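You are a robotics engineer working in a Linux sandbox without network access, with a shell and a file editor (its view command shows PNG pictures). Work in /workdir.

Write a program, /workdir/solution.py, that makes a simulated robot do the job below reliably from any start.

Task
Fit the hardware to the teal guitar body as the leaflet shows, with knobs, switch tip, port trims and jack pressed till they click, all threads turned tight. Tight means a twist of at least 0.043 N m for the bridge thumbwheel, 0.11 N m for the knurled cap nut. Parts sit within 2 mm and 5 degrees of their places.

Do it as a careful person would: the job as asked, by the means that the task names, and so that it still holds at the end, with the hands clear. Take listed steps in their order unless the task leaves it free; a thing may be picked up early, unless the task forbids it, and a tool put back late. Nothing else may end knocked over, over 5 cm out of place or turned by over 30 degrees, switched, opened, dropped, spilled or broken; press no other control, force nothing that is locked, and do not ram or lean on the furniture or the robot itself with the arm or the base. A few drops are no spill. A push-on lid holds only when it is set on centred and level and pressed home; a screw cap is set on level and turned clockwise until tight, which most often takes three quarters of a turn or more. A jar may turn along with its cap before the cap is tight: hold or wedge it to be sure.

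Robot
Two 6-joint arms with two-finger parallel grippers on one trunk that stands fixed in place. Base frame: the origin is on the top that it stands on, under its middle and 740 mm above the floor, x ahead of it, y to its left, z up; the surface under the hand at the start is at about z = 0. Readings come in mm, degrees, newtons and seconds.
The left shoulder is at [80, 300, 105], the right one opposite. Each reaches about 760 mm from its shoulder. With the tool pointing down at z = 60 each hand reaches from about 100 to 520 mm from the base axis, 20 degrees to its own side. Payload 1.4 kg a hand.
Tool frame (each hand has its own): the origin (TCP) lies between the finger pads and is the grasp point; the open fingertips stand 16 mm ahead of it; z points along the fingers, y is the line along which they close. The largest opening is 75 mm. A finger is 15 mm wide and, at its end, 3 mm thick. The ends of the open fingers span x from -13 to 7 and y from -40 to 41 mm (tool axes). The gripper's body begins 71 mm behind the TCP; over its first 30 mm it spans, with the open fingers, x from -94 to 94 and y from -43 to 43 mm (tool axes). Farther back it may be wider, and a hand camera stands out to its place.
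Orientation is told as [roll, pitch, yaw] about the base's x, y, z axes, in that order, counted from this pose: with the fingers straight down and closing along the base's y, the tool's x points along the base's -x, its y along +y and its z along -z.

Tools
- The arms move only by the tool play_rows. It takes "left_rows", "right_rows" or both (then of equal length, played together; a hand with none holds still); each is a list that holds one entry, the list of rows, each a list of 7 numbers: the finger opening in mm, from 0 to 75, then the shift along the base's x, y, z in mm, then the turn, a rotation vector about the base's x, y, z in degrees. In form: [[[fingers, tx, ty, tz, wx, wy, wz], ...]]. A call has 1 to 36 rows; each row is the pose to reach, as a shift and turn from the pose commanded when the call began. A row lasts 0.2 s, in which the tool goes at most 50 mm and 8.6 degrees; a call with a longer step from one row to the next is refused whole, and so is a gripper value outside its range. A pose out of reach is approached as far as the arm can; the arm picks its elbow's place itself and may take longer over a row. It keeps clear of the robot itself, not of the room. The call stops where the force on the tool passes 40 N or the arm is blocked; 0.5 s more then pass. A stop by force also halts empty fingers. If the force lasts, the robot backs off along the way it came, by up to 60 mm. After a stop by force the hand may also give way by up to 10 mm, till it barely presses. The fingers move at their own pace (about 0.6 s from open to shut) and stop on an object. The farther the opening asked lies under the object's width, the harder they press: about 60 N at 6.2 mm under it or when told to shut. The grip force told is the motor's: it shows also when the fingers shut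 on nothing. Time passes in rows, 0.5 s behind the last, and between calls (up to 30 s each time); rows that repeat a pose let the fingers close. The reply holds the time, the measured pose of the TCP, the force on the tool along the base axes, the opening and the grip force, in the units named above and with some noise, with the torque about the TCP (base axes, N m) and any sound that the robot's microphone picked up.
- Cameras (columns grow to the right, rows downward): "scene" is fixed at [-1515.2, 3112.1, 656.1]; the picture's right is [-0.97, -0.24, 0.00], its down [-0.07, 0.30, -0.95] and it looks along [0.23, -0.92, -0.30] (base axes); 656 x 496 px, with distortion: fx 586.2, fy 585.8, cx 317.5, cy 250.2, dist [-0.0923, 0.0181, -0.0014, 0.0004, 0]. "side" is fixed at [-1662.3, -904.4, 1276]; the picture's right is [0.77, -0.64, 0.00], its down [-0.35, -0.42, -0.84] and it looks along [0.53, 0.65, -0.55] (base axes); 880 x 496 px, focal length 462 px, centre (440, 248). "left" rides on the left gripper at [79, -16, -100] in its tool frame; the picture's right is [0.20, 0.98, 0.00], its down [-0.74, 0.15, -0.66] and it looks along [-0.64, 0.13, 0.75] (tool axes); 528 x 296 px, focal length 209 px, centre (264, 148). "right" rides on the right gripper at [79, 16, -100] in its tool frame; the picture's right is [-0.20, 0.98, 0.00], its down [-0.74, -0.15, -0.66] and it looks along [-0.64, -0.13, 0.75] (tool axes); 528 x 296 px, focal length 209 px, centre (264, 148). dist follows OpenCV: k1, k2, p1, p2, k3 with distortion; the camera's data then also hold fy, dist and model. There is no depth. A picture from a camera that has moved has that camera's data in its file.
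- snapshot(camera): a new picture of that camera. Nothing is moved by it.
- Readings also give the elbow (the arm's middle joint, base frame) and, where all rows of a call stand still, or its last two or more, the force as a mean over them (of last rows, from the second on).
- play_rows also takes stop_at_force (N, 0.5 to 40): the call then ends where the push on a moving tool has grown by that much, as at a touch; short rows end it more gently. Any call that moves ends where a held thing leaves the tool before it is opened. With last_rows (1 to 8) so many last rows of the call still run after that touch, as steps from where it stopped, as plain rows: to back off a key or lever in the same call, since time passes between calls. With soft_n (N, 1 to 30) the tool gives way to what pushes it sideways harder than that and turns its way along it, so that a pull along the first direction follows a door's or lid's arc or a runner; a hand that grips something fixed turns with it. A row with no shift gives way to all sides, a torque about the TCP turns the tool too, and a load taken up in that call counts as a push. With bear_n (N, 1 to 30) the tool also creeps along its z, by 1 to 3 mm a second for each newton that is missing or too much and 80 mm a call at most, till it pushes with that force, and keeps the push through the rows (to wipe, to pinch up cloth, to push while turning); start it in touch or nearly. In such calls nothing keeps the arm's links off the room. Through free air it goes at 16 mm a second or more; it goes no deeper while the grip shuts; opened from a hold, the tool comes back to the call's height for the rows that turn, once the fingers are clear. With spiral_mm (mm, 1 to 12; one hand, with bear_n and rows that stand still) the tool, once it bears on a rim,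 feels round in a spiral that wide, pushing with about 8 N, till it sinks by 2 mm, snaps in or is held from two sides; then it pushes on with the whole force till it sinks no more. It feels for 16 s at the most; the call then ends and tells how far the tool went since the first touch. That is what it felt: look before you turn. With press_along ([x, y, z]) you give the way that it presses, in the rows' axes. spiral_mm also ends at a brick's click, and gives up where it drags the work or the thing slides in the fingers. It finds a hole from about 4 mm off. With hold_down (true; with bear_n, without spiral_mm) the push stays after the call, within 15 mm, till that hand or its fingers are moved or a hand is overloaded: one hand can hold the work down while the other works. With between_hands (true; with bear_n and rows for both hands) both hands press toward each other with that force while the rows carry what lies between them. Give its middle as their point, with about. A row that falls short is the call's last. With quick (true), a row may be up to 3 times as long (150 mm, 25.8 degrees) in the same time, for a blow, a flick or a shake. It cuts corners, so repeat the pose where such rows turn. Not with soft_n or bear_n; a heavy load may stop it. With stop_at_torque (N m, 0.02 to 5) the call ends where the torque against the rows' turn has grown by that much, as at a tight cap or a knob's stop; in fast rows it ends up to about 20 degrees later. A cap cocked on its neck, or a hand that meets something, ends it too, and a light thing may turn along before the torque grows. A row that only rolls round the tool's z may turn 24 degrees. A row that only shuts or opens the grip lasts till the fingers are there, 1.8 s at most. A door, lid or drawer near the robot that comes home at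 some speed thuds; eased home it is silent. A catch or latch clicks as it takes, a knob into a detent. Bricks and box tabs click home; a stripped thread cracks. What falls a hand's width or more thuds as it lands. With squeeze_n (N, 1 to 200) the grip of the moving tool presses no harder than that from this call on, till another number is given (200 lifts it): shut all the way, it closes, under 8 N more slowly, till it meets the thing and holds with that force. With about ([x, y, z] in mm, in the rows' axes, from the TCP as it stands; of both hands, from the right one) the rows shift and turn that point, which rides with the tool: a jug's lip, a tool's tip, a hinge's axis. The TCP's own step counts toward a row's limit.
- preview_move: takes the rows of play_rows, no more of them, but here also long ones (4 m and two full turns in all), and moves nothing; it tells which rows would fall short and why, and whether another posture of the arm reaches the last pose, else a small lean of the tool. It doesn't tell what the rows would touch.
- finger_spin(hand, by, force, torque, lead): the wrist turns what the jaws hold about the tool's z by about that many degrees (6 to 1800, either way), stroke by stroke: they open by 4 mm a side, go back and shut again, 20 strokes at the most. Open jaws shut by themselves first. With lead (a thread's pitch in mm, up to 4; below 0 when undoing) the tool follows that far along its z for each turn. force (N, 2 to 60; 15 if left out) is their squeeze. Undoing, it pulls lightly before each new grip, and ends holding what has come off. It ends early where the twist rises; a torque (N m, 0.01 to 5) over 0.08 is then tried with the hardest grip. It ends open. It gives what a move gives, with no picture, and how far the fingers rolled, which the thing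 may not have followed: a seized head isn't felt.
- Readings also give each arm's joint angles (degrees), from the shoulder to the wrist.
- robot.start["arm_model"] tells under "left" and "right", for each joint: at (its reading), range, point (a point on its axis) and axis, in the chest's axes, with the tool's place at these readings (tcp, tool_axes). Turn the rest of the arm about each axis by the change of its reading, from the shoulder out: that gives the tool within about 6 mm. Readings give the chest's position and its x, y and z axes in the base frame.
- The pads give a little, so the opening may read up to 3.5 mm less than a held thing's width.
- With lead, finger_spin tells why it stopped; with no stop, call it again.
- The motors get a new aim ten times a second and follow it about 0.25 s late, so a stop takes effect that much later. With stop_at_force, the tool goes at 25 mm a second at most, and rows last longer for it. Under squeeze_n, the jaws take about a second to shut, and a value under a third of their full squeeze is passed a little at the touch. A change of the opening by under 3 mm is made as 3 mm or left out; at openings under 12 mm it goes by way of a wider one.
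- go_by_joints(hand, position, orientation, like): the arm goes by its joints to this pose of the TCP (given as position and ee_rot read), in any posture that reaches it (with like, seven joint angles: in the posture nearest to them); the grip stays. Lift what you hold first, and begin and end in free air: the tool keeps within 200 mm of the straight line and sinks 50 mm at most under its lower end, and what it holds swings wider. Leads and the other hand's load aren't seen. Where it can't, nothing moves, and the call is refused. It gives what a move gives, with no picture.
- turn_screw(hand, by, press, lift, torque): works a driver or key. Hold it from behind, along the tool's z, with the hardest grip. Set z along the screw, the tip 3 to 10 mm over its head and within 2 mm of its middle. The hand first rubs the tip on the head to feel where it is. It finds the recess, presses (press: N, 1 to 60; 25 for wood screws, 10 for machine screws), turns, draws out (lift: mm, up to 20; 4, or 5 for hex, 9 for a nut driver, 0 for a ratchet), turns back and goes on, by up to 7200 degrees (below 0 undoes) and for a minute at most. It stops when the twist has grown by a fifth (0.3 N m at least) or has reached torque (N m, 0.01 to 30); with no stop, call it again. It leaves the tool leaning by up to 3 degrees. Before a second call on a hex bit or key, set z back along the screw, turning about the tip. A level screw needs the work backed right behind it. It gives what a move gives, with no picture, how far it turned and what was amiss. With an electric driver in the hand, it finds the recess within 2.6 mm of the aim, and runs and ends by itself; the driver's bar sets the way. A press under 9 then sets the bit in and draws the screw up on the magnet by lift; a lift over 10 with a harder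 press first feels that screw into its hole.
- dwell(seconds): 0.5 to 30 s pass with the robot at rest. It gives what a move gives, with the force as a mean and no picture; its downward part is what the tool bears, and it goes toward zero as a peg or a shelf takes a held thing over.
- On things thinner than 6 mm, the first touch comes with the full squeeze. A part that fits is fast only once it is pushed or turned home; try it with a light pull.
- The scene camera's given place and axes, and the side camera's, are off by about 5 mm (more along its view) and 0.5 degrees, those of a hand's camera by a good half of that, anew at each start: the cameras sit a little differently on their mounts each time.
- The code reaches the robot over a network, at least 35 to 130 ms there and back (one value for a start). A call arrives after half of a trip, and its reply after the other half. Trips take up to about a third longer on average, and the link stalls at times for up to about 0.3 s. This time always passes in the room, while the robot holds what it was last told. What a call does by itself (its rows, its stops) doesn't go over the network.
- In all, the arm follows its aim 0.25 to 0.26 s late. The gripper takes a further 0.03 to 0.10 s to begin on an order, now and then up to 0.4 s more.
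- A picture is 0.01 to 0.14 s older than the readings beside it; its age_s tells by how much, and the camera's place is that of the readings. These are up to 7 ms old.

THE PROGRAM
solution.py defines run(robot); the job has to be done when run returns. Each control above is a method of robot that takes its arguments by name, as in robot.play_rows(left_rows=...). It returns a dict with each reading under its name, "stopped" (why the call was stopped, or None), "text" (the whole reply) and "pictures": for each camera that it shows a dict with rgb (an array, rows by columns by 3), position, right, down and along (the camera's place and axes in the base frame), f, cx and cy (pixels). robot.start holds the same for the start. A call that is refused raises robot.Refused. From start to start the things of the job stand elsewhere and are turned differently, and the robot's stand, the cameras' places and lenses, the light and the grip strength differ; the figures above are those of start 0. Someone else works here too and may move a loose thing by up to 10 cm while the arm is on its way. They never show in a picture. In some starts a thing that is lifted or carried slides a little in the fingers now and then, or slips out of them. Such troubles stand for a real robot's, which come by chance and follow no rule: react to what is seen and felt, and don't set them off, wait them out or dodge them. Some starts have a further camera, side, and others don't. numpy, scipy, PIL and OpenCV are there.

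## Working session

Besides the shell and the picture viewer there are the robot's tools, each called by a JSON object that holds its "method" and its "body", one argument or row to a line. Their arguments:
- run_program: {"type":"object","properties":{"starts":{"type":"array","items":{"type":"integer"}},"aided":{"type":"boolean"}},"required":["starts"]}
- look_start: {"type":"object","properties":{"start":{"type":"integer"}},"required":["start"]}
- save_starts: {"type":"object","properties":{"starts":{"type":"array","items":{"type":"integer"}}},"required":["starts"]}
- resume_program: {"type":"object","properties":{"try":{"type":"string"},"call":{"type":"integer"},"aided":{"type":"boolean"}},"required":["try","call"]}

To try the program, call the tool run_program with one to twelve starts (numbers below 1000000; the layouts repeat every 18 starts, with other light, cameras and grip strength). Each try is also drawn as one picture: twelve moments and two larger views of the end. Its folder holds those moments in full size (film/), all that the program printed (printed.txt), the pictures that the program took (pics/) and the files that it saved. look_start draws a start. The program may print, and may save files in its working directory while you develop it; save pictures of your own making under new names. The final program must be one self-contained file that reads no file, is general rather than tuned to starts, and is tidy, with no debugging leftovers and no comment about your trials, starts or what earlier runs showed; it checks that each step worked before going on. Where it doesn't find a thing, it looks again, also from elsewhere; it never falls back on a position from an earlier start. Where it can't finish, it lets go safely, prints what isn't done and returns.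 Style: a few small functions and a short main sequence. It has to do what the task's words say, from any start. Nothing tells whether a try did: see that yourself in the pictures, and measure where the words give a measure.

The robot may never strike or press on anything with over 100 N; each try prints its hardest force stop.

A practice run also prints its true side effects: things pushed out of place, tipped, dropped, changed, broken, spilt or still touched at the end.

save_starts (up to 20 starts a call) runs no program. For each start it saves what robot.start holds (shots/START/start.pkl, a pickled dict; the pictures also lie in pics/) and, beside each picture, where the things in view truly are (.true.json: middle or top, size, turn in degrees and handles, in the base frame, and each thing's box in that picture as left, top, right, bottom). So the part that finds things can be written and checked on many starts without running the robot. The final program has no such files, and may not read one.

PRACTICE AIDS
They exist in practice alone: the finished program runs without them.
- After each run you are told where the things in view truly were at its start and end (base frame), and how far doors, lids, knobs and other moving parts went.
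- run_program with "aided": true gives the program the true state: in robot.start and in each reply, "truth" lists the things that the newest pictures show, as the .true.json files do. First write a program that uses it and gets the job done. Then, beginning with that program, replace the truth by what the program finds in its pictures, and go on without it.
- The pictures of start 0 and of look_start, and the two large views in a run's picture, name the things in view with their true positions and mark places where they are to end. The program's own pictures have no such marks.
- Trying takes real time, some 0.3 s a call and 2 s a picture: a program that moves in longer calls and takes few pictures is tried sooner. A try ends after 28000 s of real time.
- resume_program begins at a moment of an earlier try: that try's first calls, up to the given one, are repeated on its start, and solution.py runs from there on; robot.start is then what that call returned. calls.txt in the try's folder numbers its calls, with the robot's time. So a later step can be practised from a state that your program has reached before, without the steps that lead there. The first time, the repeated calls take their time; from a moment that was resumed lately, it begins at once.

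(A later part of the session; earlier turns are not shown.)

```bash
cd /workdir; cat src/p5_scene.py
```

```text
# ------------------------------------------------------------------------------------ the bench

CORNER, EXTENT = np.array([-300, -1150]), np.array([1250, 2300])
FREE_RADIUS = 440
SIGHT = 500  # how far off a part can be made out
SURE = 0.7   # the share of its edges that proves a thing
FIXTURES = [drum(0, 0, 55, [0, 60], None), drum(0, 0, 32, [0, 800], None),
            *[piece for y in (300, -300) for piece in (block(60, y, 40, 105, 5, [0, 25], None),
                                                       drum(60, y, 55, [0, 165], None))]]


def cells(size):
    """The middles of the bench's cells of this size, as rows along x."""
    return (CORNER + size * (grid(*map(np.arange, EXTENT // size)) + 0.5)).reshape(*EXTENT // size, 2)


def disc(radius):
    return cv2.getStructuringElement(cv2.MORPH_ELLIPSE, (2 * radius + 1,) * 2)


class Terrain:
    """The heights of everything on the bench, with three widths of margin around it."""
    NARROW, WIDE, VERY_WIDE = range(3)

    def __init__(self, walls, solids):
        heights = np.kron(walls, np.ones((5, 5), np.float32))
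        for points in sorted(solids, key=lambda points: points[:, 2].max()):
            paint(heights, (points[:, 1::-1] - CORNER[::-1]) / 2, float(points[:, 2].max()))
        heights = np.maximum(heights, np.kron(walls, np.ones((5, 5), np.float32)))
        self.maps = [cv2.dilate(heights, disc(radius)) for radius in (1, 4, 20)]

    def clearance(self, points, margin):
        """How high the lowest of each set of points is above what lies under it."""
        index = np.clip((points[..., :2] - CORNER) // 2, 0, EXTENT // 2 - 1).astype(int)
        return (points[..., 2] - self.maps[margin][index[..., 0], index[..., 1]]).min(-1)


@dataclass(eq=False)
class Thing:
    """Something on the bench. Things that ride on one another share a place; loose parts have a rest."""
    kind: Kind
    place: Place
    offset: np.ndarray
    rest: Rest = None
    shape: list = None

    @property
    def pose(self):
        return self.place.pose @ self.offset


def clash(first, second):
    """Whether two things would stand on much the same ground, so that one of them is mistaken."""
    hulls = [hull_of(carry(thing.pose, thing.kind.points)[:, :2]) for thing in (first, second)]
    return (cv2.intersectConvexConvex(*hulls)[0] > 0.3 * min(map(cv2.contourArea, hulls))
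            or first.kind is second.kind and norm(step_to(first.pose, second.pose)[:2]) < 18)


def model_of(things):
    things = sorted(things, key=lambda thing: thing.kind is BODY or -thing.pose[2, 3] - thing.kind.height)
    return [(thing.shape or thing.kind.shape, thing.pose) for thing in things]


def things_at(rest, level):
    """The thing that rests at a level pose, and what it carries."""
    place = Place(level)
    riders = [Thing(kind, place, offset, UPRIGHTS[kind]) for kind, offset in PEGS if rest.kind is BOARD]
    return [Thing(rest.kind, place, rest.pose, rest), *riders]


def match_model(view, model, frame, doubt, reach=10):
    """Finds a model near where it is expected, given the doubt about the camera's pose."""
    distance, angle = 3 * doubt
    start = slide(view, model, frame[:3, 3], int(min(reach + view.f * np.radians(angle), 36)))
    lever = distance + np.radians(angle) * norm(frame[:3, 3] - view.camera[:3, 3])
    spread = 10 + lever, 10 + lever, 1 + lever, 0.3 + angle, 0.3 + angle, 3 + angle
    return fit(view, model, frame, spread, (10, 7, 5, 3, 2, 1.5) if angle > 1.5 else (4, 3, 2, 1.5, 1.5), start)


def seek_body(view, model, doubt):
    """Finds the guitar body anywhere in a picture, by what breaks its lacquer; gives its pose and the match."""
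    teal = view.teal() & (view.hidden == 0)
    if teal.sum() < 1500:
        return np.eye(4), Match(np.eye(4))
    middle = view.on_level(np.median(np.argwhere(teal), 0)[::-1], BODY_TOP)
    pixels = view.project(middle + raised_to(grid(*[np.arange(-360, 361, 4)] * 2), 0))
    image = np.where(view.shows(pixels), view.at(teal, pixels) * 2 - 1, 0).astype(np.float32).reshape(181, 181)
    trials = []
    for yaw in range(0, 360, 6):
        pattern = np.zeros((101, 101), np.float32)
        for shape, T in model[::-1]:
            for piece in shape[::-1]:
                paint(pattern, carry(flat(yaw=yaw) @ T, piece.points)[:, 1::-1] / 4 + 50.5, 0.3 if piece is BODY.shape[-1] else -1)
        _, score, _, at = cv2.minMaxLoc(cv2.matchTemplate(image, pattern, cv2.TM_CCORR))
        trials.append((score, flat(*middle + (4 * at[1] - 160, 4 * at[0] - 160, 0), yaw)))
    doubt = np.maximum(doubt, (1, 0.6))
    return max(((T, match_model(view, moved(T, model), T, doubt)) for _, T in sorted(trials, key=lambda t: -t[0])[:3]),
               key=lambda found: found[1].support * min(found[1].count, 300))


def blobs(view, known):
    """The outlines of the whole, unexplained patches on the bench top."""
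    odd = cv2.morphologyEx((~view.bare).astype(np.uint8) & ~view.shadow(known, 2), cv2.MORPH_CLOSE, disc(1))
    for outline in cv2.findContours(odd & ~view.hidden, cv2.RETR_EXTERNAL, cv2.CHAIN_APPROX_NONE)[0]:
        pixels = outline[:, 0] + 0.5
        if cv2.contourArea(outline) > 25 and view.shows(pixels[:, None] + grid((-1, 1), (-1, 1)), 1).all():
            yield hull_of((pixels[:, None] + grid((-0.2, 0.2), (-0.2, 0.2))).reshape(-1, 2))


def middle_of(hull):
    moments = cv2.moments(hull)
    return np.array([moments['m10'], moments['m01']]) / moments['m00']


def cover_with(view, hull, rest):
    """Lays a resting thing over a patch in all its turns; gives the overlaps and level poses, best first."""
    points = np.vstack([carry(thing.offset, thing.kind.points) for thing in things_at(rest, np.eye(4))])
    z, area, trials = points[:, 2].max() / 2, cv2.contourArea(hull), []
    middle = view.on_level(middle_of(hull), z)
    for yaw in np.arange(0, 360 / rest.turns, 5) if rest.turns < ROUND else [0]:
        level = flat(*middle[:2], 0, yaw)
        for _ in range(2):
            outline = hull_of(view.project(carry(level, points)))
            if not 0.4 < cv2.contourArea(outline) / area < 2.5:
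                break
            level = pose(middle - view.on_level(middle_of(outline), z)) @ level
        else:
            common = cv2.intersectConvexConvex(outline, hull)[0]
            trials.append((common / (area + cv2.contourArea(outline) - common), level))
    return sorted(trials, key=lambda trial: -trial[0])


def identify(view, hull, rests):
    """The things that a patch shows, or none."""
    best, found = 0.3, []
    if norm(view.on_level(middle_of(hull), 10) - view.camera[:3, 3]) > SIGHT - 20:
        return found
    patch = np.zeros_like(view.hidden)
    paint(patch, hull, 1)
    colour, glare = view.colour[patch > 0].mean(0), (view.rgb[patch > 0, 1] > 235).mean()
    for rest in rests:
        likeness = np.exp(-0.5 * norm((colour - COLOURS[rest.kind]) / (0.6, 0.2, 0.22 + glare)) ** 4)
        for overlap, level in cover_with(view, hull, rest)[:1] if likeness > best else []:
            for turn in (0, 180)[:(overlap > 0.5) * (1 + (rest.turns == 1))]:
                things = things_at(rest, level @ flat(yaw=turn))
                model = model_of(things)
                start = slide(view, model, level[:3, 3], 2 + int(np.sqrt(cv2.contourArea(hull)) * (1 - overlap)))
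                match = fit(view, model, level, (9, 9, 0.01, 0.01, 0.01, 6), (4, 3, 2, 1.5), start)
                note('cand', rest.kind.name, rest.turns, level[:2, 3], overlap, match.support, match.count, likeness, colour)  # dev
                if likeness * overlap * match.support > best:
                    best, found = likeness * overlap * match.support, things_at(rest, match.move @ things[0].place.pose)
                    found[0].place.merit = best
    return found


class Scene:
    """What is known of the bench: the things on it, and where its top is bare."""

    def __init__(self, gauges):
        self.gauges, self.things, self.empty_pegs = gauges, [], []
        self.bare = np.zeros(EXTENT // 10, bool)

    def find(self, kind):
        return [thing for thing in self.things if thing.kind is kind]

    def loose(self, kind):
        return [thing for thing in self.find(kind) if thing.rest]

    def remove(self, things):
        self.things = [thing for thing in self.things if thing not in things]

    def take(self, thing):
        """Notes that a thing was picked up."""
        self.remove([thing])
        self.empty_pegs += [peg[1, 3] for _, peg in PEGS if np.array_equal(peg, thing.offset)]

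    def lacking(self, kind):
        return len(self.find(kind)) < STOCK.get(kind, sum(rider is kind for rider, _ in PEGS))

    def group(self, place):
        return [thing for thing in self.things if thing.place is place]

    def without(self, view, place):
        """A view that leaves out all but what is at a place."""
        return view.behind(model_of(thing for thing in self.things if thing.place is not place))

    def sight(self, arm, view, place, level, match, seen):
        """Takes in that a picture shows a place at match.move @ level; only a clear sighting proves that it has moved."""
        level = match.move @ level
        sighting = arm.joints, arm.ways, inv(level) @ view.camera, arm.gauge.weight(match)
        surprise, group = arm.gauge.surprise((place, *sighting)), self.group(place)
        note('sight', group[-1].kind.name, match.support, match.count, surprise, step_to(place.pose, level))  # dev
        if surprise > 6:
            if match.support < (SURE if group[0].rest else 0.55):
                return
            place = Place(flat(*level[:2, 3], place.first[2, 3], yaw_of(level)))
            for thing in group:
                thing.place = place
        arm.gauge.sightings.append((place, *sighting))
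        place.merit, seen[place] = max(place.merit, 0.3), match.support

    def check_place(self, arm, view, place, seen):
        """Looks for the things of a place near where they are expected."""
        model, own, loose = model_of(self.group(place)), self.without(view, place), self.group(place)[0].rest
        farthest, fewest = (SIGHT, 20) if loose else (650, 150)
        if norm(place.pose[:3, 3] - view.camera[:3, 3]) < farthest and len(own.edges(model)[0]) >= fewest:
            match = match_model(own, model, place.pose, arm.gauge.camera_doubt(arm.joints))
            faint = loose and match.support > 0.3 and view.stands_out(moved(match.move, model)) > 0.6
            if (match.support > 0.45 or faint) and match.count >= fewest:
                self.sight(arm, view, place, place.pose, match, seen)
            else:  # dev
                note('unmatched', self.group(place)[-1].kind.name, match.support, match.count, view.stands_out(moved(match.move, model)))  # dev

    def check_body(self, arm, view, seen):
        """Looks for the body where it is expected, then all over the picture."""
        model = [(BODY.shape, np.eye(4))]
        for body in self.find(BODY):
            self.check_place(arm, view, body.place, seen)
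            model = moved(inv(body.pose), model_of(self.group(body.place)))
        if not seen:
            level, match = seek_body(view, model, arm.gauge.camera_doubt(arm.joints))
            if match.support > 0.55 and match.count > 220:
                self.things = self.things or [Thing(BODY, Place(level), np.eye(4))]
                self.sight(arm, view, self.find(BODY)[0].place, level, match, seen)

    def refine(self, arm, view, rounds=1):
        adjust(self.gauges, rounds)
        view.camera = arm.camera

    def update(self, arm, view):
        """Learns all that a picture shows, and refines the gauges by it; gives how well each place shows."""
        seen = {}
        self.check_body(arm, view, seen)
        self.refine(arm, view, 2)
        if arm.gauge.camera_doubt(arm.joints)[1] < 0.75:
            for place in dict.fromkeys(thing.place for thing in self.things if thing.rest):
                self.check_place(arm, view, place, seen)
            self.refine(arm, view)
            self.forget(view, seen)
            self.discover(arm, view, seen)
            self.refine(arm, view)
            self.map_bare(view)
        return seen

    def forget(self, view, seen):
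        """Doubts, and in the end forgets, the things in whose place a picture shows the bare bench."""
        for thing in [thing for thing in self.things if thing.rest and thing.place not in seen]:
            covered = view.shadow(model_of([thing]), 0) > 0
            if covered.sum() > 60 and view.shows(view.project(carry(thing.pose, thing.kind.points))).all():
                thing.place.merit *= 0.25 if view.bare[covered].mean() > 0.8 else 1
                if view.bare[covered].mean() > 0.8: note('gone', thing.kind.name, thing.pose[:2, 3], thing.place.merit)  # dev
        self.remove([thing for thing in self.things if thing.place.merit < 0.07])

    def admit(self, arm, view, things, seen):
        """Takes in newly identified things, unless something surer is known to lie there."""
        place = things[0].place
        match = match_model(view, model_of(things), place.pose, arm.gauge.camera_doubt(arm.joints), 1)
        rivals = [thing for thing in self.things if thing.rest and clash(thing, things[0])]
        if match.support < 0.33 or any(seen.get(rival.place, 0) > match.support - 0.07 for rival in rivals):
            return
        for rival in rivals:
            rival.place.merit *= 0.9
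        if all(rival.place.merit < place.merit or self.group(rival.place)[0].rest is things[0].rest for rival in rivals):
            note('new', things[0].kind.name, place.pose[:2, 3], yaw_of(place.pose), place.merit)  # dev
            self.remove([thing for rival in rivals for thing in self.group(rival.place)])
            self.things += things[:1] + [rider for rider in things[1:] if rider.offset[1, 3] not in self.empty_pegs]
            self.sight(arm, view, place, place.pose, match, seen)

    def discover(self, arm, view, seen):
        """Takes in what is new in a picture."""
        known = model_of(thing for thing in self.things if seen.get(thing.place, 0) >= SURE or not thing.rest)
        rests = [rest for rest in RESTS if rest.kind in STOCK or self.find(BOARD) and self.lacking(rest.kind)]
        for hull in blobs(view, known):
            self.bare &= norm(cells(10) - view.on_level(middle_of(hull), 0)[:2]) >= 16 * (cv2.contourArea(hull) > 60)
            if things := identify(view, hull, rests):
                self.admit(arm, view, things, seen)

    def map_bare(self, view):
        """The bench counts as bare where a picture shows it, and right around the known things."""
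        points, known = raised_to(cells(10), 0), [(FIXTURES, np.eye(4)), *model_of(self.things)]
        pixels, depths, beside = view.project(points), view.depth(points), np.zeros(self.bare.shape, np.uint8)
        for solid in solids_of(known):
            paint(beside, (solid[:, 1::-1] - CORNER[::-1]) / 10, 1, 3)
        shown, explained = (view.at(cv2.erode(np.uint8(mask), disc(1)), pixels) > 0
                            for mask in (view.bare, view.bare | view.shadow(known, 3)))
        self.bare |= (shown | explained & (beside > 0)) & view.shows(pixels) & (depths > 50) & (depths < 650)

    def islands(self):
        """The patches that were never seen bare, short of those too large for a part."""
        _, labels, sizes, _ = cv2.connectedComponentsWithStats(cv2.morphologyEx(
            (~self.bare).astype(np.uint8), cv2.MORPH_OPEN, np.ones((2, 2))), connectivity=4)
        return [cells(10)[labels == k] for k in range(1, len(sizes)) if max(sizes[k, 2:4]) < 34]

    def terrain(self, others=()):
        """Where the top was never seen bare, out of the arms' free ground, something tall is assumed; past its rim, a wall."""
        near = np.min([norm(cells(10) - shoulder[:2, 3]) for shoulder in SHOULDERS.values()], 0) < FREE_RADIUS
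        unknown = cv2.medianBlur(np.uint8(~self.bare & ~near), 5)
        bench = np.zeros_like(unknown)
        paint(bench, np.argwhere(unknown == 0)[:, ::-1] + 0.5, 1)
        walls = np.minimum(90 + 20 * cv2.distanceTransform(unknown, cv2.DIST_L2, 3), 300)
        walls += np.minimum(60 * cv2.distanceTransform(1 - bench, cv2.DIST_L2, 3), 600)
        return Terrain(unknown * walls, [*solids_of([(FIXTURES, np.eye(4)), *model_of(self.things)]), *others])
```

```bash
cd /workdir; cat src/p8b_skills.py src/p9_main.py
```

```text
# ------------------------------------------------------------------------------------ looking closely

def see_load(arm, view):
    """Learns from a picture how the part sits in the fingers; once that was felt, only a clear slip counts."""
    model, frame = [(arm.load.kind.shape, arm.part)], arm.tool @ flat(z=10)
    firm = (0.01,) * 6 if arm.load.felt else (1.5, 0.4, 0.15, 0.3, 0.3, 0.5)
    match = fit(view, model, frame, firm, (3, 2, 1.5, 1.5))
    note('load', arm.load.felt, match.support, match.count, twist(inv(frame) @ match.move @ frame))  # dev
    slides = 0.3, [flat(z=-drop) for drop in (0, 4)]
    swings = 6, [frame @ pose(turn=(0, angle, 0)) @ inv(frame) for angle in (0, 8, -8)]
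    for swing, starts in (slides, swings) if arm.load.kind.radius > 12 else (slides,):
        slip = max((fit(view, model, frame, (3, 0.4, 3, swing / 8, swing, swing / 8), (6, 4, 3, 2, 1.5), start)
                    for start in starts), key=lambda slip: slip.support)
        shown = norm(np.subtract(*[view.project(carry(found.move @ arm.part, arm.load.kind.points)) for found in (slip, match)]))
        if slip.support > max(1.15 * match.support + 0.04, 0.4) and shown.mean() > 1.2:
            note('SLIP', match.support, slip.support, twist(inv(frame) @ slip.move @ frame))  # dev
            match, arm.load.felt = slip, False
    if match.support > 0.3:
        arm.load.hold = inv(arm.tool) @ match.move @ arm.part


def locate(cell, view, thing):
    """Finds how a mounted part lies in the play of its seat."""
    over = [other for other in cell.scene.group(thing.place) if other.kind is not BODY and other.pose[2, 3] > thing.pose[2, 3] + 1]
    match = fit(view.behind(model_of(over)), model_of([thing]), thing.pose, (0.7, 0.7, 0.01, 0.01, 0.01, 0.7), (3, 2, 1.5, 1.5))
    note('locate', thing.kind.name, match.support, match.count, step_to(thing.pose, match.move @ thing.pose))  # dev
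    if match.support > 0.35 and match.count > 40:
        thing.offset = inv(thing.place.pose) @ match.move @ thing.pose


def focus(cell, arm, thing, point):
    """Looks closely at a thing; from then on the arm's poses near a point count from what the picture shows."""
    for again in (False, True):
        view = cell.look(arm)[0] if again else arm.view()
        own = cell.scene.without(view, thing.place)
        if arm.load:
            see_load(arm, view)
            own = own.behind([(arm.load.kind.shape, arm.part)])
        spread = (1.5, 1.5, 1, 0.2, 0.2, 0.3) if thing.rest is None else (3, 3, 0.4, 0.12, 0.12, 1)
        match = fit(own, model_of(cell.scene.group(thing.place)), flat(*point), spread, (5, 3, 2, 1.5))
        note('focus', match.support, match.count, step_to(flat(*point), match.move @ flat(*point)))  # dev
        if match.support > 0.35:
            arm.correction = inv(match.move) @ arm.correction
            own.camera = view.camera = arm.camera
            dump(cell, arm, view)  # dev
            return own
    raise Trouble(f'the {thing.kind.name} is not where it was')


# ------------------------------------------------------------------------------------ handling

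SQUEEZE = 60


def approach(cell, arm, thing, stance, gap):
    """Brings the empty hand to just above a thing; stance is the tool's pose on it, in the thing's frame."""
    def above(height):
        return arm.gauge.frames(arm.above(arm.gauge.joints_for(thing.pose @ stance), height))[-1, 0]

    arm.opening, planned = gap, thing.pose
    top = carry(planned, thing.kind.points)[:, 2].max() + 5 - carry(planned @ stance, finger_points(0))[:, 2].min()
    cell.travel(arm, arm.gauge.joints_for(above(top + 38))[0])
    _, seen = cell.look(arm)
    if thing.rest and not (thing.place in seen and thing in cell.scene.things):
        cell.scene.remove(cell.scene.group(thing.place))
        raise Trouble(f'the {thing.kind.name} is gone')
    if norm(step_to(planned, thing.pose)[:3]) > 14:
        raise Trouble(f'the {thing.kind.name} was moved')
    if thing.rest and min(arm.clearances(cell.terrain(arm), arm.gauge.joints_for(thing.pose @ stance), gap - 4)[:2]) < -2.5:
        raise Trouble(f'something is in the way of the {thing.kind.name}')
    arm.check(arm.reach(above(top)))
    focus(cell, arm, thing, thing.pose[:3, 3])
    arm.settle(above(top), 1.3)


def grasp(arm, kind, width):
    arm.grip(0, squeeze_n=SQUEEZE)
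    note('gripped', arm.gap, width, arm.force)  # dev
    if not width - 4 < arm.gap < width + 1.5:
        raise Trouble(f'the fingers did not close well on the {kind.name}')


def pick(cell, plan):
    arm, thing, stance, load = plan.arm, plan.thing, plan.stance, plan.load
    approach(cell, arm, thing, stance, plan.gap)
    arm.check(arm.reach(thing.pose @ stance, 5))
    arm.settle(thing.pose @ stance, 1, 2)
    note('at grasp', step_to(arm.tool, thing.pose @ stance))  # dev
    hold = inv(arm.tool) @ thing.pose @ stance @ load.hold
    hold[1, 3] = load.hold[1, 3]
    cell.scene.remove([thing])
    grasp(arm, thing.kind, load.width)
    cell.scene.take(thing)
    arm.load = Load(load.rest, hold, load.width)
    arm.lift(45)


def release(arm):
    load, arm.load = arm.load, None
    arm.grip(opened(load.width, 9), squeeze_n=200)


def put_down(cell, arm, target):
    rest = arm.load.rest
    cell.travel(arm, arm.above(arm.gauge.joints_for(target @ inv(arm.load.hold)), 40))
    see_load(arm, cell.look(arm)[0])
    arm.check(arm.reach(flat(z=4) @ target @ inv(arm.load.hold)))
    arm.rise(arm.push(12) - 1)
    level = arm.part @ inv(rest.pose)
    note('put down', level[:3, 3], tilt_of(level), arm.force)  # dev
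    release(arm)
    cell.scene.things += things_at(rest, flat(*level[:2, 3], 0, yaw_of(level)))
    arm.lift(50)


def free_hand(cell, arm):
    """After a mishap: puts aside what the hand still holds, and takes it up and away."""
    if arm.load and arm.gap < arm.load.width - 4:
        arm.load = None
    elif not arm.load and arm.opening == 0 and arm.gap > 3:
        arm.grip(opened(arm.gap, 9), squeeze_n=200)
    for _ in range(3):
        with suppress(Trouble):
            if arm not in cell.parked and min(arm.clearances(cell.terrain(arm), arm.joints, arm.gap)[:2]) < 25:
                arm.lift(35)
            if arm.load:
                put_down(cell, arm, plan_aside(cell, arm))
            return
    if arm.load:
        release(arm)


def inspect(cell, arm, thing):
    """Looks at a mounted part from where the hand is; tells whether it shows, and is down in its seat."""
    view = focus(cell, arm, cell.body, thing.pose[:3, 3])
    match = fit(view, model_of([thing]), thing.pose, (0.5, 0.5, 4, 4, 4, 0.7), (7, 5, 3, 2, 1.5))
    high = np.max(carry(match.move @ thing.pose, thing.kind.points)[:, 2] - carry(thing.pose, thing.kind.points)[:, 2])
    note('INSPECT', thing.kind.name, match.support, match.count, high, step_to(thing.pose, match.move @ thing.pose))  # dev
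    if high < 2.5:
        locate(cell, view, thing)
    return match.support > 0.3 and high < 3.5


def tap(cell, thing, most):
    """Presses on a mounted part with the shut fingers; gives the arm."""
    top = thing.pose @ flat(z=thing.kind.height)
    arm, tool = plan_tap(cell, top)
    stance = inv(thing.pose) @ flat(z=8) @ tool
    note('TAP', thing.kind.name, arm.name, 180 - tilt_of(tool))  # dev
    approach(cell, arm, thing, stance, 0)
    arm.settle(flat(z=3) @ thing.pose @ stance, 0.8, 2)
    arm.rise(arm.push(16) - 1)
    arm.press(top[:3, 3], most)
    arm.lift(30)
    return arm


# ------------------------------------------------------------------------------------ fitting

@dataclass(eq=False)
class Seat:
    """Where a part goes on its host, and by which sort of fitting.

    In mm above that, it meets the host at entry, is surely in below inside, and is let go at release.
    """
    kind: Kind
    host: 'Seat'
    offset: np.ndarray
    entry: float
    inside: float
    fitting: type
    release: float = 0


class Fitting:
    """The work on a part that only has to rest in its seat; offset is the seat as that part has to be turned."""

    def __init__(self, cell, arm, seat, host, offset):
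        self.cell, self.arm, self.seat, self.host, self.offset = cell, arm, seat, host, offset
        self.rim, self.lag, self.tries, self.thing = seat.entry, 0, iter(range(18)), None
        self.clicks = cell.clicks

    @property
    def goal(self):
        return self.host.pose @ self.offset

    @property
    def height(self):
        return self.arm.part[2, 3] - self.goal[2, 3]

    @property
    def to_go(self):
        """The height of the part above its seat, counted from where the rim was felt."""
        return self.height - self.rim + self.seat.entry

    @property
    def clicked(self):
        return self.cell.clicks > self.clicks

    def tool_at(self, shift):
        return pose(shift) @ self.goal @ inv(self.arm.load.hold)

    def focus(self):
        view = focus(self.cell, self.arm, self.host, self.goal[:3, 3])
        if self.host.kind is not BODY:
            locate(self.cell, view, self.host)

    def arrive(self):
        arm = self.arm
        self.cell.travel(arm, arm.above(arm.gauge.joints_for(self.tool_at((0, 0, self.seat.entry))), 30))
        self.cell.look(arm)
        self.focus()

    def lower(self, aside, start, floor):
        """Lines the part up at a height, by pictures, and lowers it lightly till it is held up."""
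        for _ in range(2):
            self.arm.settle(self.tool_at((*aside, start)), 0.6, 2)
            self.focus()
            miss = step_to(self.arm.tool, self.tool_at((*aside, start)))
            note('line', miss)  # dev
            if norm(miss * (1, 1, 0.2, 0.5, 0.5, 0.7)) < 0.45:
                break
        else:
            self.arm.settle(self.tool_at((*aside, start)), 0.45, 1)
        self.lag = self.arm.push(self.height - floor)
        self.focus()

    def ease(self, height):
        """Takes the command back to this height above where the part is."""
        self.arm.rise(self.lag + height)
        self.lag = max(-height, 0)

    def feel_rim(self):
        """Rests the part beside its seat: the rim's height shows how far from the camera the part is."""
        arm, kind = self.arm, self.seat.kind
        across = (arm.tool[:2, 1] if kind.turns == ROUND else self.goal[:2, 0])
        self.lower(across / norm(across) * min(4.3, 0.62 * kind.points[:, 0].max()), self.seat.entry + 6, self.seat.entry - 6)
        error, ray = self.height - self.seat.entry, arm.part[:3, 3] - arm.camera[:3, 3]
        ray /= norm(ray)
        note('PROBE', kind.name, error, ray, step_to(self.goal, arm.part), arm.force)  # dev
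        if abs(error) < 5:
            arm.load.hold = inv(arm.tool) @ pose(-error * ray * ray[2] / (ray[2] ** 2 + 0.035)) @ arm.part
            self.rim = self.height
        arm.load.felt = True
        self.ease(self.seat.entry + 3 - self.height)

    def wiggle(self, size):
        """Rocks a part that hangs halfway in, under a light push, so that it slides off what holds it up."""
        self.ease(-1.8)
        before, phase = self.height, np.linspace(0, 2 * np.pi, 31)[1:]
        sway = size * np.c_[np.sin(5 * phase), np.sin(2 * phase), np.zeros(30)] @ self.goal[:3, :3].T
        self.arm.check(self.arm.play(np.c_[sway, np.zeros((30, 2)), 0.3 * size * np.sin(3 * phase)]))
        self.lag = self.arm.push(self.height - self.seat.release + 3, self.lag + self.height - before)
        self.focus()
        note('WIGGLE', size, before, self.height, step_to(self.goal, self.arm.part))  # dev

    def next_aim(self, misses):
        """Where the seat most likely is after the aims and tool poses that missed it, less how the hand strays."""
        spots = raised_to(grid(*[np.linspace(-3, 3, 25)] * 2), 0)
        chances, stray = (1 + norm(spots / (0.6, 0.9, 1)) ** 2) ** -2.5, np.zeros(2)
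        spots = carry(flat(yaw=yaw_of(self.arm.camera)), spots)[:, :2]
        for aim, tool in misses:
            landed = step_to(self.goal, self.goal @ tool @ self.arm.load.hold)[:2]
            chances *= 1 - 0.8 * np.exp(-(norm(spots - landed) / 0.7) ** 2)
            stray += (landed - aim).clip(-2, 2) / (len(misses) + 1)
        return spots[cv2.GaussianBlur(chances.reshape(25, 25), (0, 0), 1.6).argmax()] - stray

    def insert(self):
        """Feels the part into its seat: where it is held up, it is lifted and tried a little beside."""
        arm, seat, misses = self.arm, self.seat, []
        for count in self.tries:
            if count:
                self.ease(self.rim + 3 - self.height)
            if count % 6 == 0 or not arm.load.felt:
                misses *= arm.load.felt
                self.feel_rim()
            aim = self.next_aim(misses)
            self.lower(aim, self.rim + 3, seat.release - 3)
            misses.append((aim, inv(self.goal) @ arm.tool))
            note('TRY', seat.kind.name, count, aim, step_to(self.goal, arm.part), self.rim, arm.force)  # dev
            for size in (3, 5):
                if seat.inside <= self.to_go < seat.entry - 3 and not self.clicked:
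                    self.wiggle(size)
            if self.to_go < seat.inside or self.clicked:
                return
        raise Trouble(f'the {seat.kind.name} did not go in')

    def set_in(self):
        self.insert()
        self.ease(-1)

    def let_go(self):
        """Leaves the part in its seat, as a thing on the body."""
        kind, level = self.seat.kind, BODY_TOP - self.goal[2, 3]
        self.thing = Thing(kind, self.host.place, inv(self.host.place.pose) @ self.goal, None,
                           sunk(kind.shape, level) if level > 0 else kind.shape)
        release(self.arm)
        self.cell.scene.things.append(self.thing)
        self.cell.fitted[self.seat] = self.thing
        self.arm.lift(32)

    def secure(self):
        """Makes sure of the part once it is let go; tells whether that is confirmed."""
        if inspect(self.cell, self.arm, self.thing):
            return True
        self.cell.look_at(self.arm, near(self.thing.pose, 50))
        if not inspect(self.cell, self.arm, self.thing):
            self.arm = tap(self.cell, self.thing, 10)
        return inspect(self.cell, self.arm, self.thing)


class PushFit(Fitting):
    """A part that clicks home: it is pressed in the grip where the fingers have room for that, else with their tips."""

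    def set_in(self):
        super().set_in()
        while not (self.seat.release or self.clicked):
            self.arm.press(self.arm.part[:3, 3], 22)
            self.lag = 0
            self.focus()
            note('PRESSED', self.to_go, self.clicked)  # dev
            if self.clicked or self.to_go < 3.5:
                break
            super().set_in()

    def secure(self):
        for most in (27, 32):
            inspect(self.cell, self.arm, self.thing)
            if self.clicked:
                return True
            self.arm = tap(self.cell, self.thing, most)
        return inspect(self.cell, self.arm, self.thing) or self.clicked


class Thread(Fitting):
    """A nut: so many turns take it down its thread of 1 mm pitch, and it is ended with this twist."""
    NUTS = {NUT: (6.2, 0.155), WHEEL: (3, 0.1)}
    turned = 0

    def set_in(self):
        """Sets the nut on and gives it a first turn, as far as the arm has room."""
        self.insert()
        self.ease(-2)
        arm, axis = self.arm, flat(*self.goal[:3, 3])
        tools = np.array([axis @ flat(yaw=-angle) @ inv(axis) @ arm.tool for angle in range(0, 121, STRIDE)])
        joints = arm.gauge.joints_for(inv(arm.correction) @ tools)
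        fingers, palm, _ = arm.clearances(self.cell.terrain(arm), joints, arm.load.width + 9, loaded=False)
        count = np.argmin(np.r_[(arm.gauge.room(joints) > 4) & (fingers > -1.5) & (palm > 5), False])
        if count > 2:
            arm.check(arm.pass_through(tools[1:count]))
            self.turned = (count - 1) * STRIDE / 360

    def secure(self):
        """Turns the nut down, stroke by stroke, till it resists twice in a row."""
        cell, thing, (turns, torque) = self.cell, self.thing, self.NUTS[self.seat.kind]
        arm, tools = plan_stroke(cell, thing)
        note('RANGE', arm.name, self.turned * 360, len(tools) * STRIDE, 180 - tilt_of(tools[0]))  # dev
        tools, width, reached, tight = inv(thing.pose) @ tools, thing.kind.grips[0].width, 0, 0
        approach(cell, arm, thing, flat(z=turns) @ tools[0], opened(width, 9))
        for _ in range(int(2 * turns * 360 / STRIDE / len(tools)) + 4):
            stroke = flat(z=max(turns - self.turned, 0)) @ thing.pose @ tools
            if reached > 1:
                arm.check(arm.pass_through(flat(z=3) @ stroke[reached - 1::-1]))
            arm.settle(stroke[0], 0.9, 3)
            grasp(arm, thing.kind, width)
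            free = arm.moment[2]
            stopped = arm.pass_through(stroke[1:], stop_at_torque=torque)['stopped']
            reached = np.argmin(norm(twist(inv(stroke) @ arm.tool)))
            self.turned += reached * STRIDE / 360
            tight = (tight + 1) * (self.turned > 0.7 * turns and bool(stopped or arm.moment[2] - free > torque))
            note('STROKE', self.turned * 360, free, arm.moment[2], arm.gap, arm.force, stopped, tight)  # dev
            arm.grip(opened(width, 9))
            if tight == 2:
                break
        arm.lift(32)
        inspect(cell, arm, thing)
        return tight == 2


def fetch(cell, seat, host, lost):
    """Plans the next move of a part for a seat; where none is known, it is sought, first where it was lost."""
    if not cell.scene.loose(seat.kind):
        cell.search(seat.kind, lost)
    goal = flat(z=seat.release) @ host.pose @ seat.offset
    loose = cell.scene.loose(seat.kind)
    plan = min((plan_move(cell, [thing for thing in loose if thing.rest is rest], goal, seat.entry - seat.release + 16)
                for rest in dict.fromkeys(thing.rest for thing in loose)), key=lambda plan: plan.cost)
    note('PLAN', seat.kind.name, plan.arm.name, plan.cost, plan.direct, 180 - tilt_of(plan.thing.pose @ plan.stance), 180 - tilt_of(plan.target @ inv(plan.load.hold)), plan.thing.pose[:2, 3], plan.gap)  # dev
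    if plan.cost >= NO_WAY:
        raise Trouble(f'the {seat.kind.name} is out of reach')
    return plan


def recover(cell, seat, trouble):
    print(f'{seat.kind.name}: {trouble}')
    for arm in cell.arms:
        free_hand(cell, arm)


def bring(cell, seat):
    """Brings a part to its seat, trying again after a mishap; gives the fitting."""
    host, lost = cell.fitted.get(seat.host, cell.body), cell.body.pose
    for _ in range(12):
        plan = fetch(cell, seat, host, lost)
        fitting = seat.fitting(cell, plan.arm, seat, host, flat(z=-seat.release) @ inv(host.pose) @ plan.target)
        try:
            pick(cell, plan)
            if plan.direct:
                fitting.arrive()
                fitting.set_in()
                fitting.let_go()
            else:
                put_down(cell, plan.arm, plan.target)
        except Trouble as trouble:
            lost = plan.arm.tool
            recover(cell, seat, trouble)
        if seat in cell.fitted:
            return fitting
    raise Trouble(f'the {seat.kind.name} could not be fitted')


def fit_part(cell, seat):
    """Fits a part; tells whether it is confirmed to be fast."""
    fitting = bring(cell, seat)
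    for _ in range(3):
        try:
            return fitting.secure()
        except Trouble as trouble:
            recover(cell, seat, trouble)
    return False


# ------------------------------------------------------------------------------------ the job

PICKUP_SEATS = [Seat(kind, None, flat(*at, -10, 90), 10, 2.5, Fitting) for kind, at in zip((BLACK, SILVER), CAVITIES)]
PANEL_SEAT = Seat(PANEL, None, flat(*SLOT, -18), 18, 2.5, Fitting)
SEATS = [
    *PICKUP_SEATS,
    *[Seat(RING, seat, flat(z=10), seat.kind.height - 10, 2.5, Fitting) for seat in PICKUP_SEATS],
    Seat(TAILPIECE, None, flat(0, STUDS[0][1], 3.3, 90), 16.7, 2.5, Fitting),
    *[Seat(NUT, None, flat(*at, 11.2), 8.8, 7.4, Thread) for at in STUDS],
    *[Seat(WHEEL, None, flat(*at, 2.2), 17.8, 5.5, Thread) for at in POSTS],
    Seat(BRIDGE, None, flat(0, POSTS[0][1], 7.8, 90), 12.2, 2.5, Fitting),
    PANEL_SEAT,
    Seat(TIP, PANEL_SEAT, flat(*LEVER, 28), 9, 6.3, PushFit),
    *[Seat(KNOB, PANEL_SEAT, flat(*at, 22.3), 12.4, 9.4, PushFit) for at in SHAFTS],
    Seat(JACK, None, flat(*JACK_HOLE, -21), 21, 14, PushFit, 6),
    Seat(LARGE_TRIM, None, flat(*LARGE_PORT, -12), 12, 9, PushFit, 5),
    *[Seat(SMALL_TRIM, None, flat(*at, -12), 12, 9, PushFit, 5) for at in SMALL_PORTS]]


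def run(robot):
    cell, unsure = Cell(robot), []
    try:
        cell.survey()
        for seat in SEATS:
            if not fit_part(cell, seat):
                unsure.append(seat.kind.name)
    except Trouble as trouble:
        print(f'Stopped: {trouble}.')
    for arm in cell.arms:
        free_hand(cell, arm)
        with suppress(Trouble):
            cell.park(arm)
    undone = [seat.kind.name for seat in SEATS if seat not in cell.fitted]
    print(f"Not fitted: {', '.join(undone) or 'nothing'}. Fitted but not confirmed: {', '.join(unsure) or 'nothing'}.")
```

```bash
cd /workdir; cat src/p4_gauge.py src/p7_cell.py; cat dev/lg.py
```

```text
# ------------------------------------------------------------------------------------ calibration

def gravity_torques(joints):
    """Roughly what the arm's own weight puts on each joint, in N m."""
    frames = chain(joints)
    torques = np.zeros((len(frames[0]), 6))
    for link, mass, centre in ((2, 1.5, (140, 0, 50)), (3, 0.9, (0, 0, -50)), (5, 0.7, (-10, 0, -85))):
        place = frames[link][:, :3] @ np.r_[centre, 1]
        for joint in range(link + 1):
            moment = np.cross(place - frames[joint][:, :3, 3], (0, 0, -0.00981 * mass))
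            torques[:, joint] += (moment * (frames[joint][:, :3, :3] @ AXES[joint])).sum(1)
    return torques


def bend_causes(joints, ways):
    """What a joint's error goes with: nothing, its load, the load's sign, its last way and its angle."""
    load, angle = gravity_torques(joints), np.radians(joints - (0, 20, 90, 50, 0, 0))
    return np.stack(np.broadcast_arrays(1, load, np.tanh(load / 0.2), ways, np.sin(angle), np.cos(angle) - 1), 1)


class Gauge:
    """Tells where an arm's tool and camera truly are at given joint readings.

    Six rows of its state weigh the causes of the joints' errors; the last two hold the errors of
    the shoulder's and of the camera's pose.
    """
    USUAL = np.array([[0] * 6, [0, 0.03, 0.07, 0.05, 0, 0], [0, 0.1, 0, 0.1, 0.15, 0],
                      [-0.07, -0.02, 0, 0, -0.04, -0.04], [0] * 6, [0] * 6, [0, 0, 0, 0, -0.4, 0], [0] * 6])
    SPREAD = np.array([[1, 1.5, 2, 3, 2.5, 3.5], [0.01, 0.04, 0.07, 0.1, 0.4, 0.4], [0.01, 0.1, 0.05, 0.12, 0.15, 0.3],
                       [0.04, 0.03, 0.02, 0.02, 0.05, 0.04], [0.3] * 6, [0.3] * 6,
                       [12, 12, 8, 0.3, 0.4, 0.3], [2, 2, 5, 0.3, 0.3, 0.3]])
    NOISE = np.diag(np.repeat([0.3, 0.08], 3) ** 2)

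    def __init__(self, shoulder, mount):
        self.shoulder, self.given_mount = shoulder, mount
        self.state, self.doubt = self.USUAL.copy(), np.diag(self.SPREAD.ravel() ** 2)
        self.sightings, self.finger_sightings = [], []

    @property
    def base(self):
        return self.shoulder @ pose(*self.state[6].reshape(2, 3))

    @property
    def mount(self):
        return self.given_mount @ pose(*self.state[7].reshape(2, 3))

    def bends(self, joints, ways):
        return (bend_causes(joints, ways) * self.state[:6]).sum(1)

    def frames(self, joints, ways=0):
        return self.base @ np.array(chain(joints + self.bends(joints, ways)))

    def joints_for(self, tools, ways=0):
        """The readings at which the tool truly has these poses."""
        true = np.atleast_2d(solve_joints(inv(self.base) @ tools))
        return true - self.bends(true - self.bends(true - self.state[0], ways), ways)

    def room(self, joints):
        """The limits hold both for the readings and for the true angles."""
        return np.minimum(room_in(joints), room_in(joints + self.state[0]))

    def cameras(self, joints, ways):
        """The camera's poses at rows of readings, and how they move with the state."""
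        frames = self.frames(joints, ways)
        cameras = frames[-1] @ self.mount
        swings = np.einsum('jnab,jb->naj', adjoint(inv(cameras) @ frames[:6])[..., 3:], AXES)
        bends = swings[:, :, None] * bend_causes(joints, ways)[:, None]
        return cameras, np.concatenate([bends.reshape(-1, 6, 36), adjoint(inv(cameras) @ self.base),
                                        np.tile(np.eye(6), (len(cameras), 1, 1))], 2)

    def camera_doubt(self, joints):
        """How far the camera may be from where it is reckoned, as a distance and an angle."""
        slopes = self.cameras(joints, 0)[1]
        squares = ((slopes @ self.doubt) * slopes).sum(-1) + np.diag(self.NOISE)
        return np.sqrt(squares.reshape(-1, 2, 3).max(-1)).T.squeeze()

    def weight(self, match):
        """The square root of a match's certainty, less what the arm cannot repeat."""
        weight = match.certainty @ inv(np.eye(6) + self.NOISE @ match.certainty)
        values, vectors = np.linalg.eigh((weight + weight.T) / 2)
        return (vectors * np.sqrt(values.clip(0))).T

    def equations(self, sightings):
        """For each sighting: its place, its misses, and their slopes by the gauge and the place."""
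        if not sightings:
            return []
        places, *rest = zip(*sightings)
        joints, ways, seen, weights = map(np.array, rest)
        cameras, slopes = self.cameras(joints, ways)
        poses = np.array([place.pose for place in places])
        slopes = np.concatenate([slopes, -adjoint(inv(cameras) @ poses)[..., [0, 1, 2, 5]]], 2)
        return list(zip(places, np.einsum('nab,nb->na', weights, twist(inv(poses @ seen) @ cameras)), weights @ slopes))

    def surprise(self, sighting):
        """How far a sighting is from what was expected, in standard deviations."""
        place, misses, slopes = self.equations([sighting])[0]
        spread = slopes @ block_diag(self.doubt, place.doubt) @ slopes.T + np.eye(6)
        return np.sqrt(misses @ np.linalg.solve(spread, misses))


class Place:
    """The level pose of something that lies still; pictures refine its position and yaw.

    merit tells how sure it is what lies there.
    """
    SPREAD = np.array([40, 40, 0.15, 20])

    def __init__(self, level):
        self.first, self.state, self.doubt = level, np.zeros(4), np.diag(self.SPREAD ** 2)
        self.merit = 0.5

    @property
    def pose(self):
        return self.first @ flat(*self.state)


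def adjust(gauges, rounds=2):
    """Fits the gauges and the places to all sightings. Their doubts are reckoned from the first place."""
    places = list(dict.fromkeys(sighting[0] for gauge in gauges for sighting in gauge.sightings))
    parts = [*gauges, *places]
    columns = dict(zip(parts, np.split(np.arange(48 * len(gauges) + 4 * len(places)),
                                       np.cumsum([part.state.size for part in parts]))))
    prior = np.concatenate([part.SPREAD.ravel() for part in parts]) ** -2
    for _ in range(rounds):
        state = np.concatenate([(gauge.state - gauge.USUAL).ravel() for gauge in gauges] + [p.state for p in places])
        hold, pull = np.diag(prior), prior * state
        for gauge in gauges:
            equations = [(columns[gauge][42:], weight @ twist(inv(mount) @ gauge.mount), weight)
                         for mount, weight in gauge.finger_sightings]
            equations += [(np.r_[columns[gauge], columns[place]], misses, slopes)
                          for place, misses, slopes in gauge.equations(gauge.sightings)]
            for own, misses, slopes in equations:
                trust = 1 / (1 + misses @ misses / 12)
                hold[np.ix_(own, own)] += trust * slopes.T @ slopes
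                pull[own] += trust * slopes.T @ misses
        change = np.linalg.solve(hold, pull)
        for part, own in columns.items():
            part.state = part.state - change[own].reshape(part.state.shape)
    for place in places[:1]:
        hold[columns[place], columns[place]] += 100
    doubt = inv(hold)
    for part, own in columns.items():
        part.doubt = doubt[np.ix_(own, own)]


# ------------------------------------------------------------------------------------ looking around

SURVEY_CELLS = raised_to(grid(np.arange(40, 720, 25), np.arange(-1000, 1001, 25)), 10)


def near(T, radius):
    return ramp(norm(SURVEY_CELLS[:, :2] - T[:2, 3]), radius + 25, radius - 25)


def outlooks(arm, count=900):
    """Tool poses from which to look around, how well each shows each cell of the bench, and how fresh it is."""
    random, tools, covers = np.random.default_rng(0), [], []
    view = View(arm.robot.start['pictures'][arm.name], arm.gauge.mount).behind([(hand_shape(12), np.eye(4))], 14)
    while len(tools) < count:
        swing, radius, z, turn, tilt, bank = random.uniform((-70, 200, 120, -100, -35, -25), (100, 520, 260, 100, 30, 25))
        base = arm.gauge.shoulder @ flat(yaw=swing * arm.side)
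        tool = aimed((*carry(base, (radius, 0, 0))[:2], z), swing * arm.side + turn, tilt, bank)
        if room_in(solve_joints(inv(arm.gauge.shoulder) @ tool)) > 8:
            view.camera = tool @ arm.gauge.mount
            rays = SURVEY_CELLS - view.camera[:3, 3]
            shown = view.shows(view.project(SURVEY_CELLS), 22) & (view.depth(SURVEY_CELLS) > 50)
            tools.append(tool)
            covers.append(shown * ramp(norm(rays), 540, 260) * ramp(-rays[:, 2] / norm(rays), 0.3, 0.6))
    return np.array(tools), np.array(covers, np.float32), np.ones(count)


class Cell:
    """Both arms and what they know of the bench. One arm works at a time, the other is parked."""

    def __init__(self, robot):
        self.arms = [Arm(robot, name) for name in SHOULDERS]
        self.scene = Scene([arm.gauge for arm in self.arms])
        self.outlooks = {arm: outlooks(arm) for arm in self.arms}
        self.unseen, self.parked, self.fitted = np.ones(len(SURVEY_CELLS)), set(), {}

    @property
    def body(self):
        return self.scene.find(BODY)[0]

    @property
    def clicks(self):
        return sum(arm.clicks for arm in self.arms)

    def terrain(self, arm):
        """What an arm has to keep clear of, with the other one where it is parked."""
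        return self.scene.terrain([solid for other in self.parked - {arm} for solid in other.outlines()])

    def park(self, arm):
        if arm not in self.parked:
            arm.travel(self.terrain(arm), np.array([100 * arm.side, 0, 90, 70, 0, 0]))
            self.parked.add(arm)

    def travel(self, arm, joints):
        for other in self.arms:
            if other is not arm:
                self.park(other)
        self.parked.discard(arm)
        arm.travel(self.terrain(arm), joints)

    def look(self, arm):
        """Takes a picture and learns all that it shows; gives the view and the places seen."""
        arm.correction = np.eye(4)
        view = arm.view()
        around = view.behind([(arm.load.kind.shape, arm.part)], 5) if arm.load else view
        seen = self.scene.update(arm, around)
        view.camera = arm.camera
        note('look', arm.name, arm.joints, arm.gauge.camera_doubt(arm.joints), len(seen))  # dev
        dump(self, arm, view)  # dev
        return view, seen

    def look_out(self, arm, worth, least=0):
        """Looks from an outlook that is near and worth much, and more than least; gives the view."""
        tools, covers, fresh = self.outlooks[arm]
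        joints, worth = arm.gauge.joints_for(tools), worth * fresh
        order = np.argsort(-worth * np.sqrt(arm.gauge.camera_doubt(joints)[1]) / (200 + norm(joints - arm.joints)))[:200]
        clear = np.min(arm.clearances(self.terrain(arm), joints[order], 75, Terrain.WIDE), 0)
        for best in order[(clear > 55) & (arm.gauge.room(joints[order]) > 3) & (worth[order] > least)][:5]:
            fresh[best] *= 0.2
            try:
                arm.opening = arm.opening if arm.load else 75 if len(arm.gauge.finger_sightings) < 4 else 12
                self.travel(arm, joints[best])
            except Trouble:
                continue
            view, _ = self.look(arm)
            self.unseen *= 1 - 0.95 * covers[best]
            return view
        return None

    def look_at(self, arm, wanted, least=0):
        return self.look_out(arm, self.outlooks[arm][1] @ wanted, least)

    def find_body(self):
        teal = np.zeros(len(SURVEY_CELLS))
        for arm in [self.arms[k // 3 % 2] for k in range(18)]:
            view = self.look_at(arm, (self.unseen + 0.1) * (SURVEY_CELLS[:, 0] > 150) + 20 * teal)
            if self.scene.find(BODY):
                return arm
            if view:
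                pixels = view.project(SURVEY_CELLS)
                teal = np.where(view.shows(pixels), view.at(view.teal(), pixels), teal)
        raise Trouble('the guitar body was not found')

    def sweep(self, arm, wanted, least, done=lambda: False):
        """Looks over those of the wanted cells that were not seen lately."""
        for _ in range(14):
            if done() or not self.look_at(arm, self.unseen * wanted, least):
                break

    def study_islands(self, done, around, radius):
        """Looks at each unexplained patch within a radius so that all of it is in the picture."""
        tried = np.zeros((0, 2))
        while not done() and len(tried) < 16:
            choices = []
            for island in self.scene.islands():
                tries = (norm(tried - island.mean(0)) < 50).sum()
                wanted = (norm(SURVEY_CELLS[:, None, :2] - island).min(1) < 20) & (near(around, radius + 40) > 0)
                for arm in self.arms if tries < 3 and wanted.any() else []:
                    worth = self.outlooks[arm][1][:, wanted].min(1)
                    urge = worth.max() * min(len(island), 12) * 0.3 ** tries * (1 if arm in self.parked else 2)
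                    choices.append((urge, arm, worth, island.mean(0)))
            if not choices:
                break
            _, arm, worth, middle = max(choices, key=lambda choice: choice[0])
            note('island', middle, worth.max())  # dev
            tried = np.vstack([tried, middle])
            self.look_out(arm, worth ** 2)

    def survey(self):
        """Finds the body, gauges each arm by it, and looks the bench over."""
        first = self.find_body()
        self.unseen[:] = 1
        for arm in sorted(self.arms, key=lambda arm: arm is not first):
            for _ in range(10):
                if sum(sighting[0] is self.body.place for sighting in arm.gauge.sightings) < 5:
                    self.look_at(arm, near(self.body.pose, 130))
            self.sweep(arm, near(self.body.pose, 680) * (0.2 + 0.8 * (SURVEY_CELLS[:, 1] * arm.side > 0)), 5)
        self.study_islands(lambda: not any(map(self.scene.lacking, STOCK)), self.body.pose, 900)

    def search(self, kind, around):
        """Looks for a loose thing in ever wider circles around a pose, then at all unexplained patches."""
        def done():
            return bool(self.scene.loose(kind))

        for radius in (130, 330, 1500):
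            self.unseen[:] = 1
            for arm in sorted(self.arms, key=lambda arm: (arm in self.parked, -arm.side * around[1, 3])):
                self.sweep(arm, near(around, radius), 4, done)
            self.study_islands(done, around, radius)
        if not done():
            raise Trouble(f'no {kind.name} was found')
import sys,glob,re
d=sorted(glob.glob(f'/workdir/runs/{sys.argv[1]}'))[0]; a=int(sys.argv[2]) if len(sys.argv)>2 else -1; b=int(sys.argv[3]) if len(sys.argv)>3 else 10**9
skip=sys.argv[4].split(',') if len(sys.argv)>4 else ['cand','sight','fingers','look','unmatched']
for l in open(d+'/log.txt'):
    l=re.sub(r'(\| )?head pan, tilt: \[.*?\]( \|)?|; the commanded pose.*','',l); w=l.split()
    if w[1:]==['TEXT','play_rows']: continue
    if w and w[0].isdigit():
        if not a<=int(w[0])<=b or (len(w)>1 and w[1] in skip): continue
    print(l.rstrip()[:260])
```

```bash
cd /workdir; for r in 020_start42 020_start43 020_start44; do echo == $r; grep -n "PRINT" runs/$r/log.txt | head -8; done
```

```text
== 020_start42
609:395 PRINT cap nut: the cap nut is gone
623:399 PRINT cap nut: the cap nut is gone
632:403 PRINT cap nut: the cap nut is gone
642:407 PRINT cap nut: the cap nut is gone
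656:411 PRINT cap nut: the cap nut is gone
670:415 PRINT cap nut: the cap nut is gone
680:419 PRINT cap nut: the cap nut is gone
728:434 PRINT cap nut: the cap nut is gone
== 020_start43
279:115 PRINT silver pickup: the silver pickup is gone
292:119 PRINT FAILED the silver pickup is out of reach
541:324 PRINT cap nut: the cap nut is gone
639:458 PRINT cap nut: the cap nut is gone
712:482 PRINT cap nut: the cap nut is gone
751:497 PRINT cap nut: the cap nut is gone
777:503 PRINT cap nut: the cap nut is gone
895:569 PRINT cap nut: the cap nut is gone
== 020_start44
710:604 PRINT thumbwheel: the thumbwheel is gone
720:610 PRINT thumbwheel: the thumbwheel is gone
733:618 PRINT thumbwheel: the thumbwheel is gone
742:622 PRINT thumbwheel: the thumbwheel is gone
752:626 PRINT thumbwheel: the thumbwheel is gone
762:630 PRINT thumbwheel: the thumbwheel is gone
779:636 PRINT thumbwheel: the thumbwheel is gone
788:640 PRINT thumbwheel: the thumbwheel is gone
```

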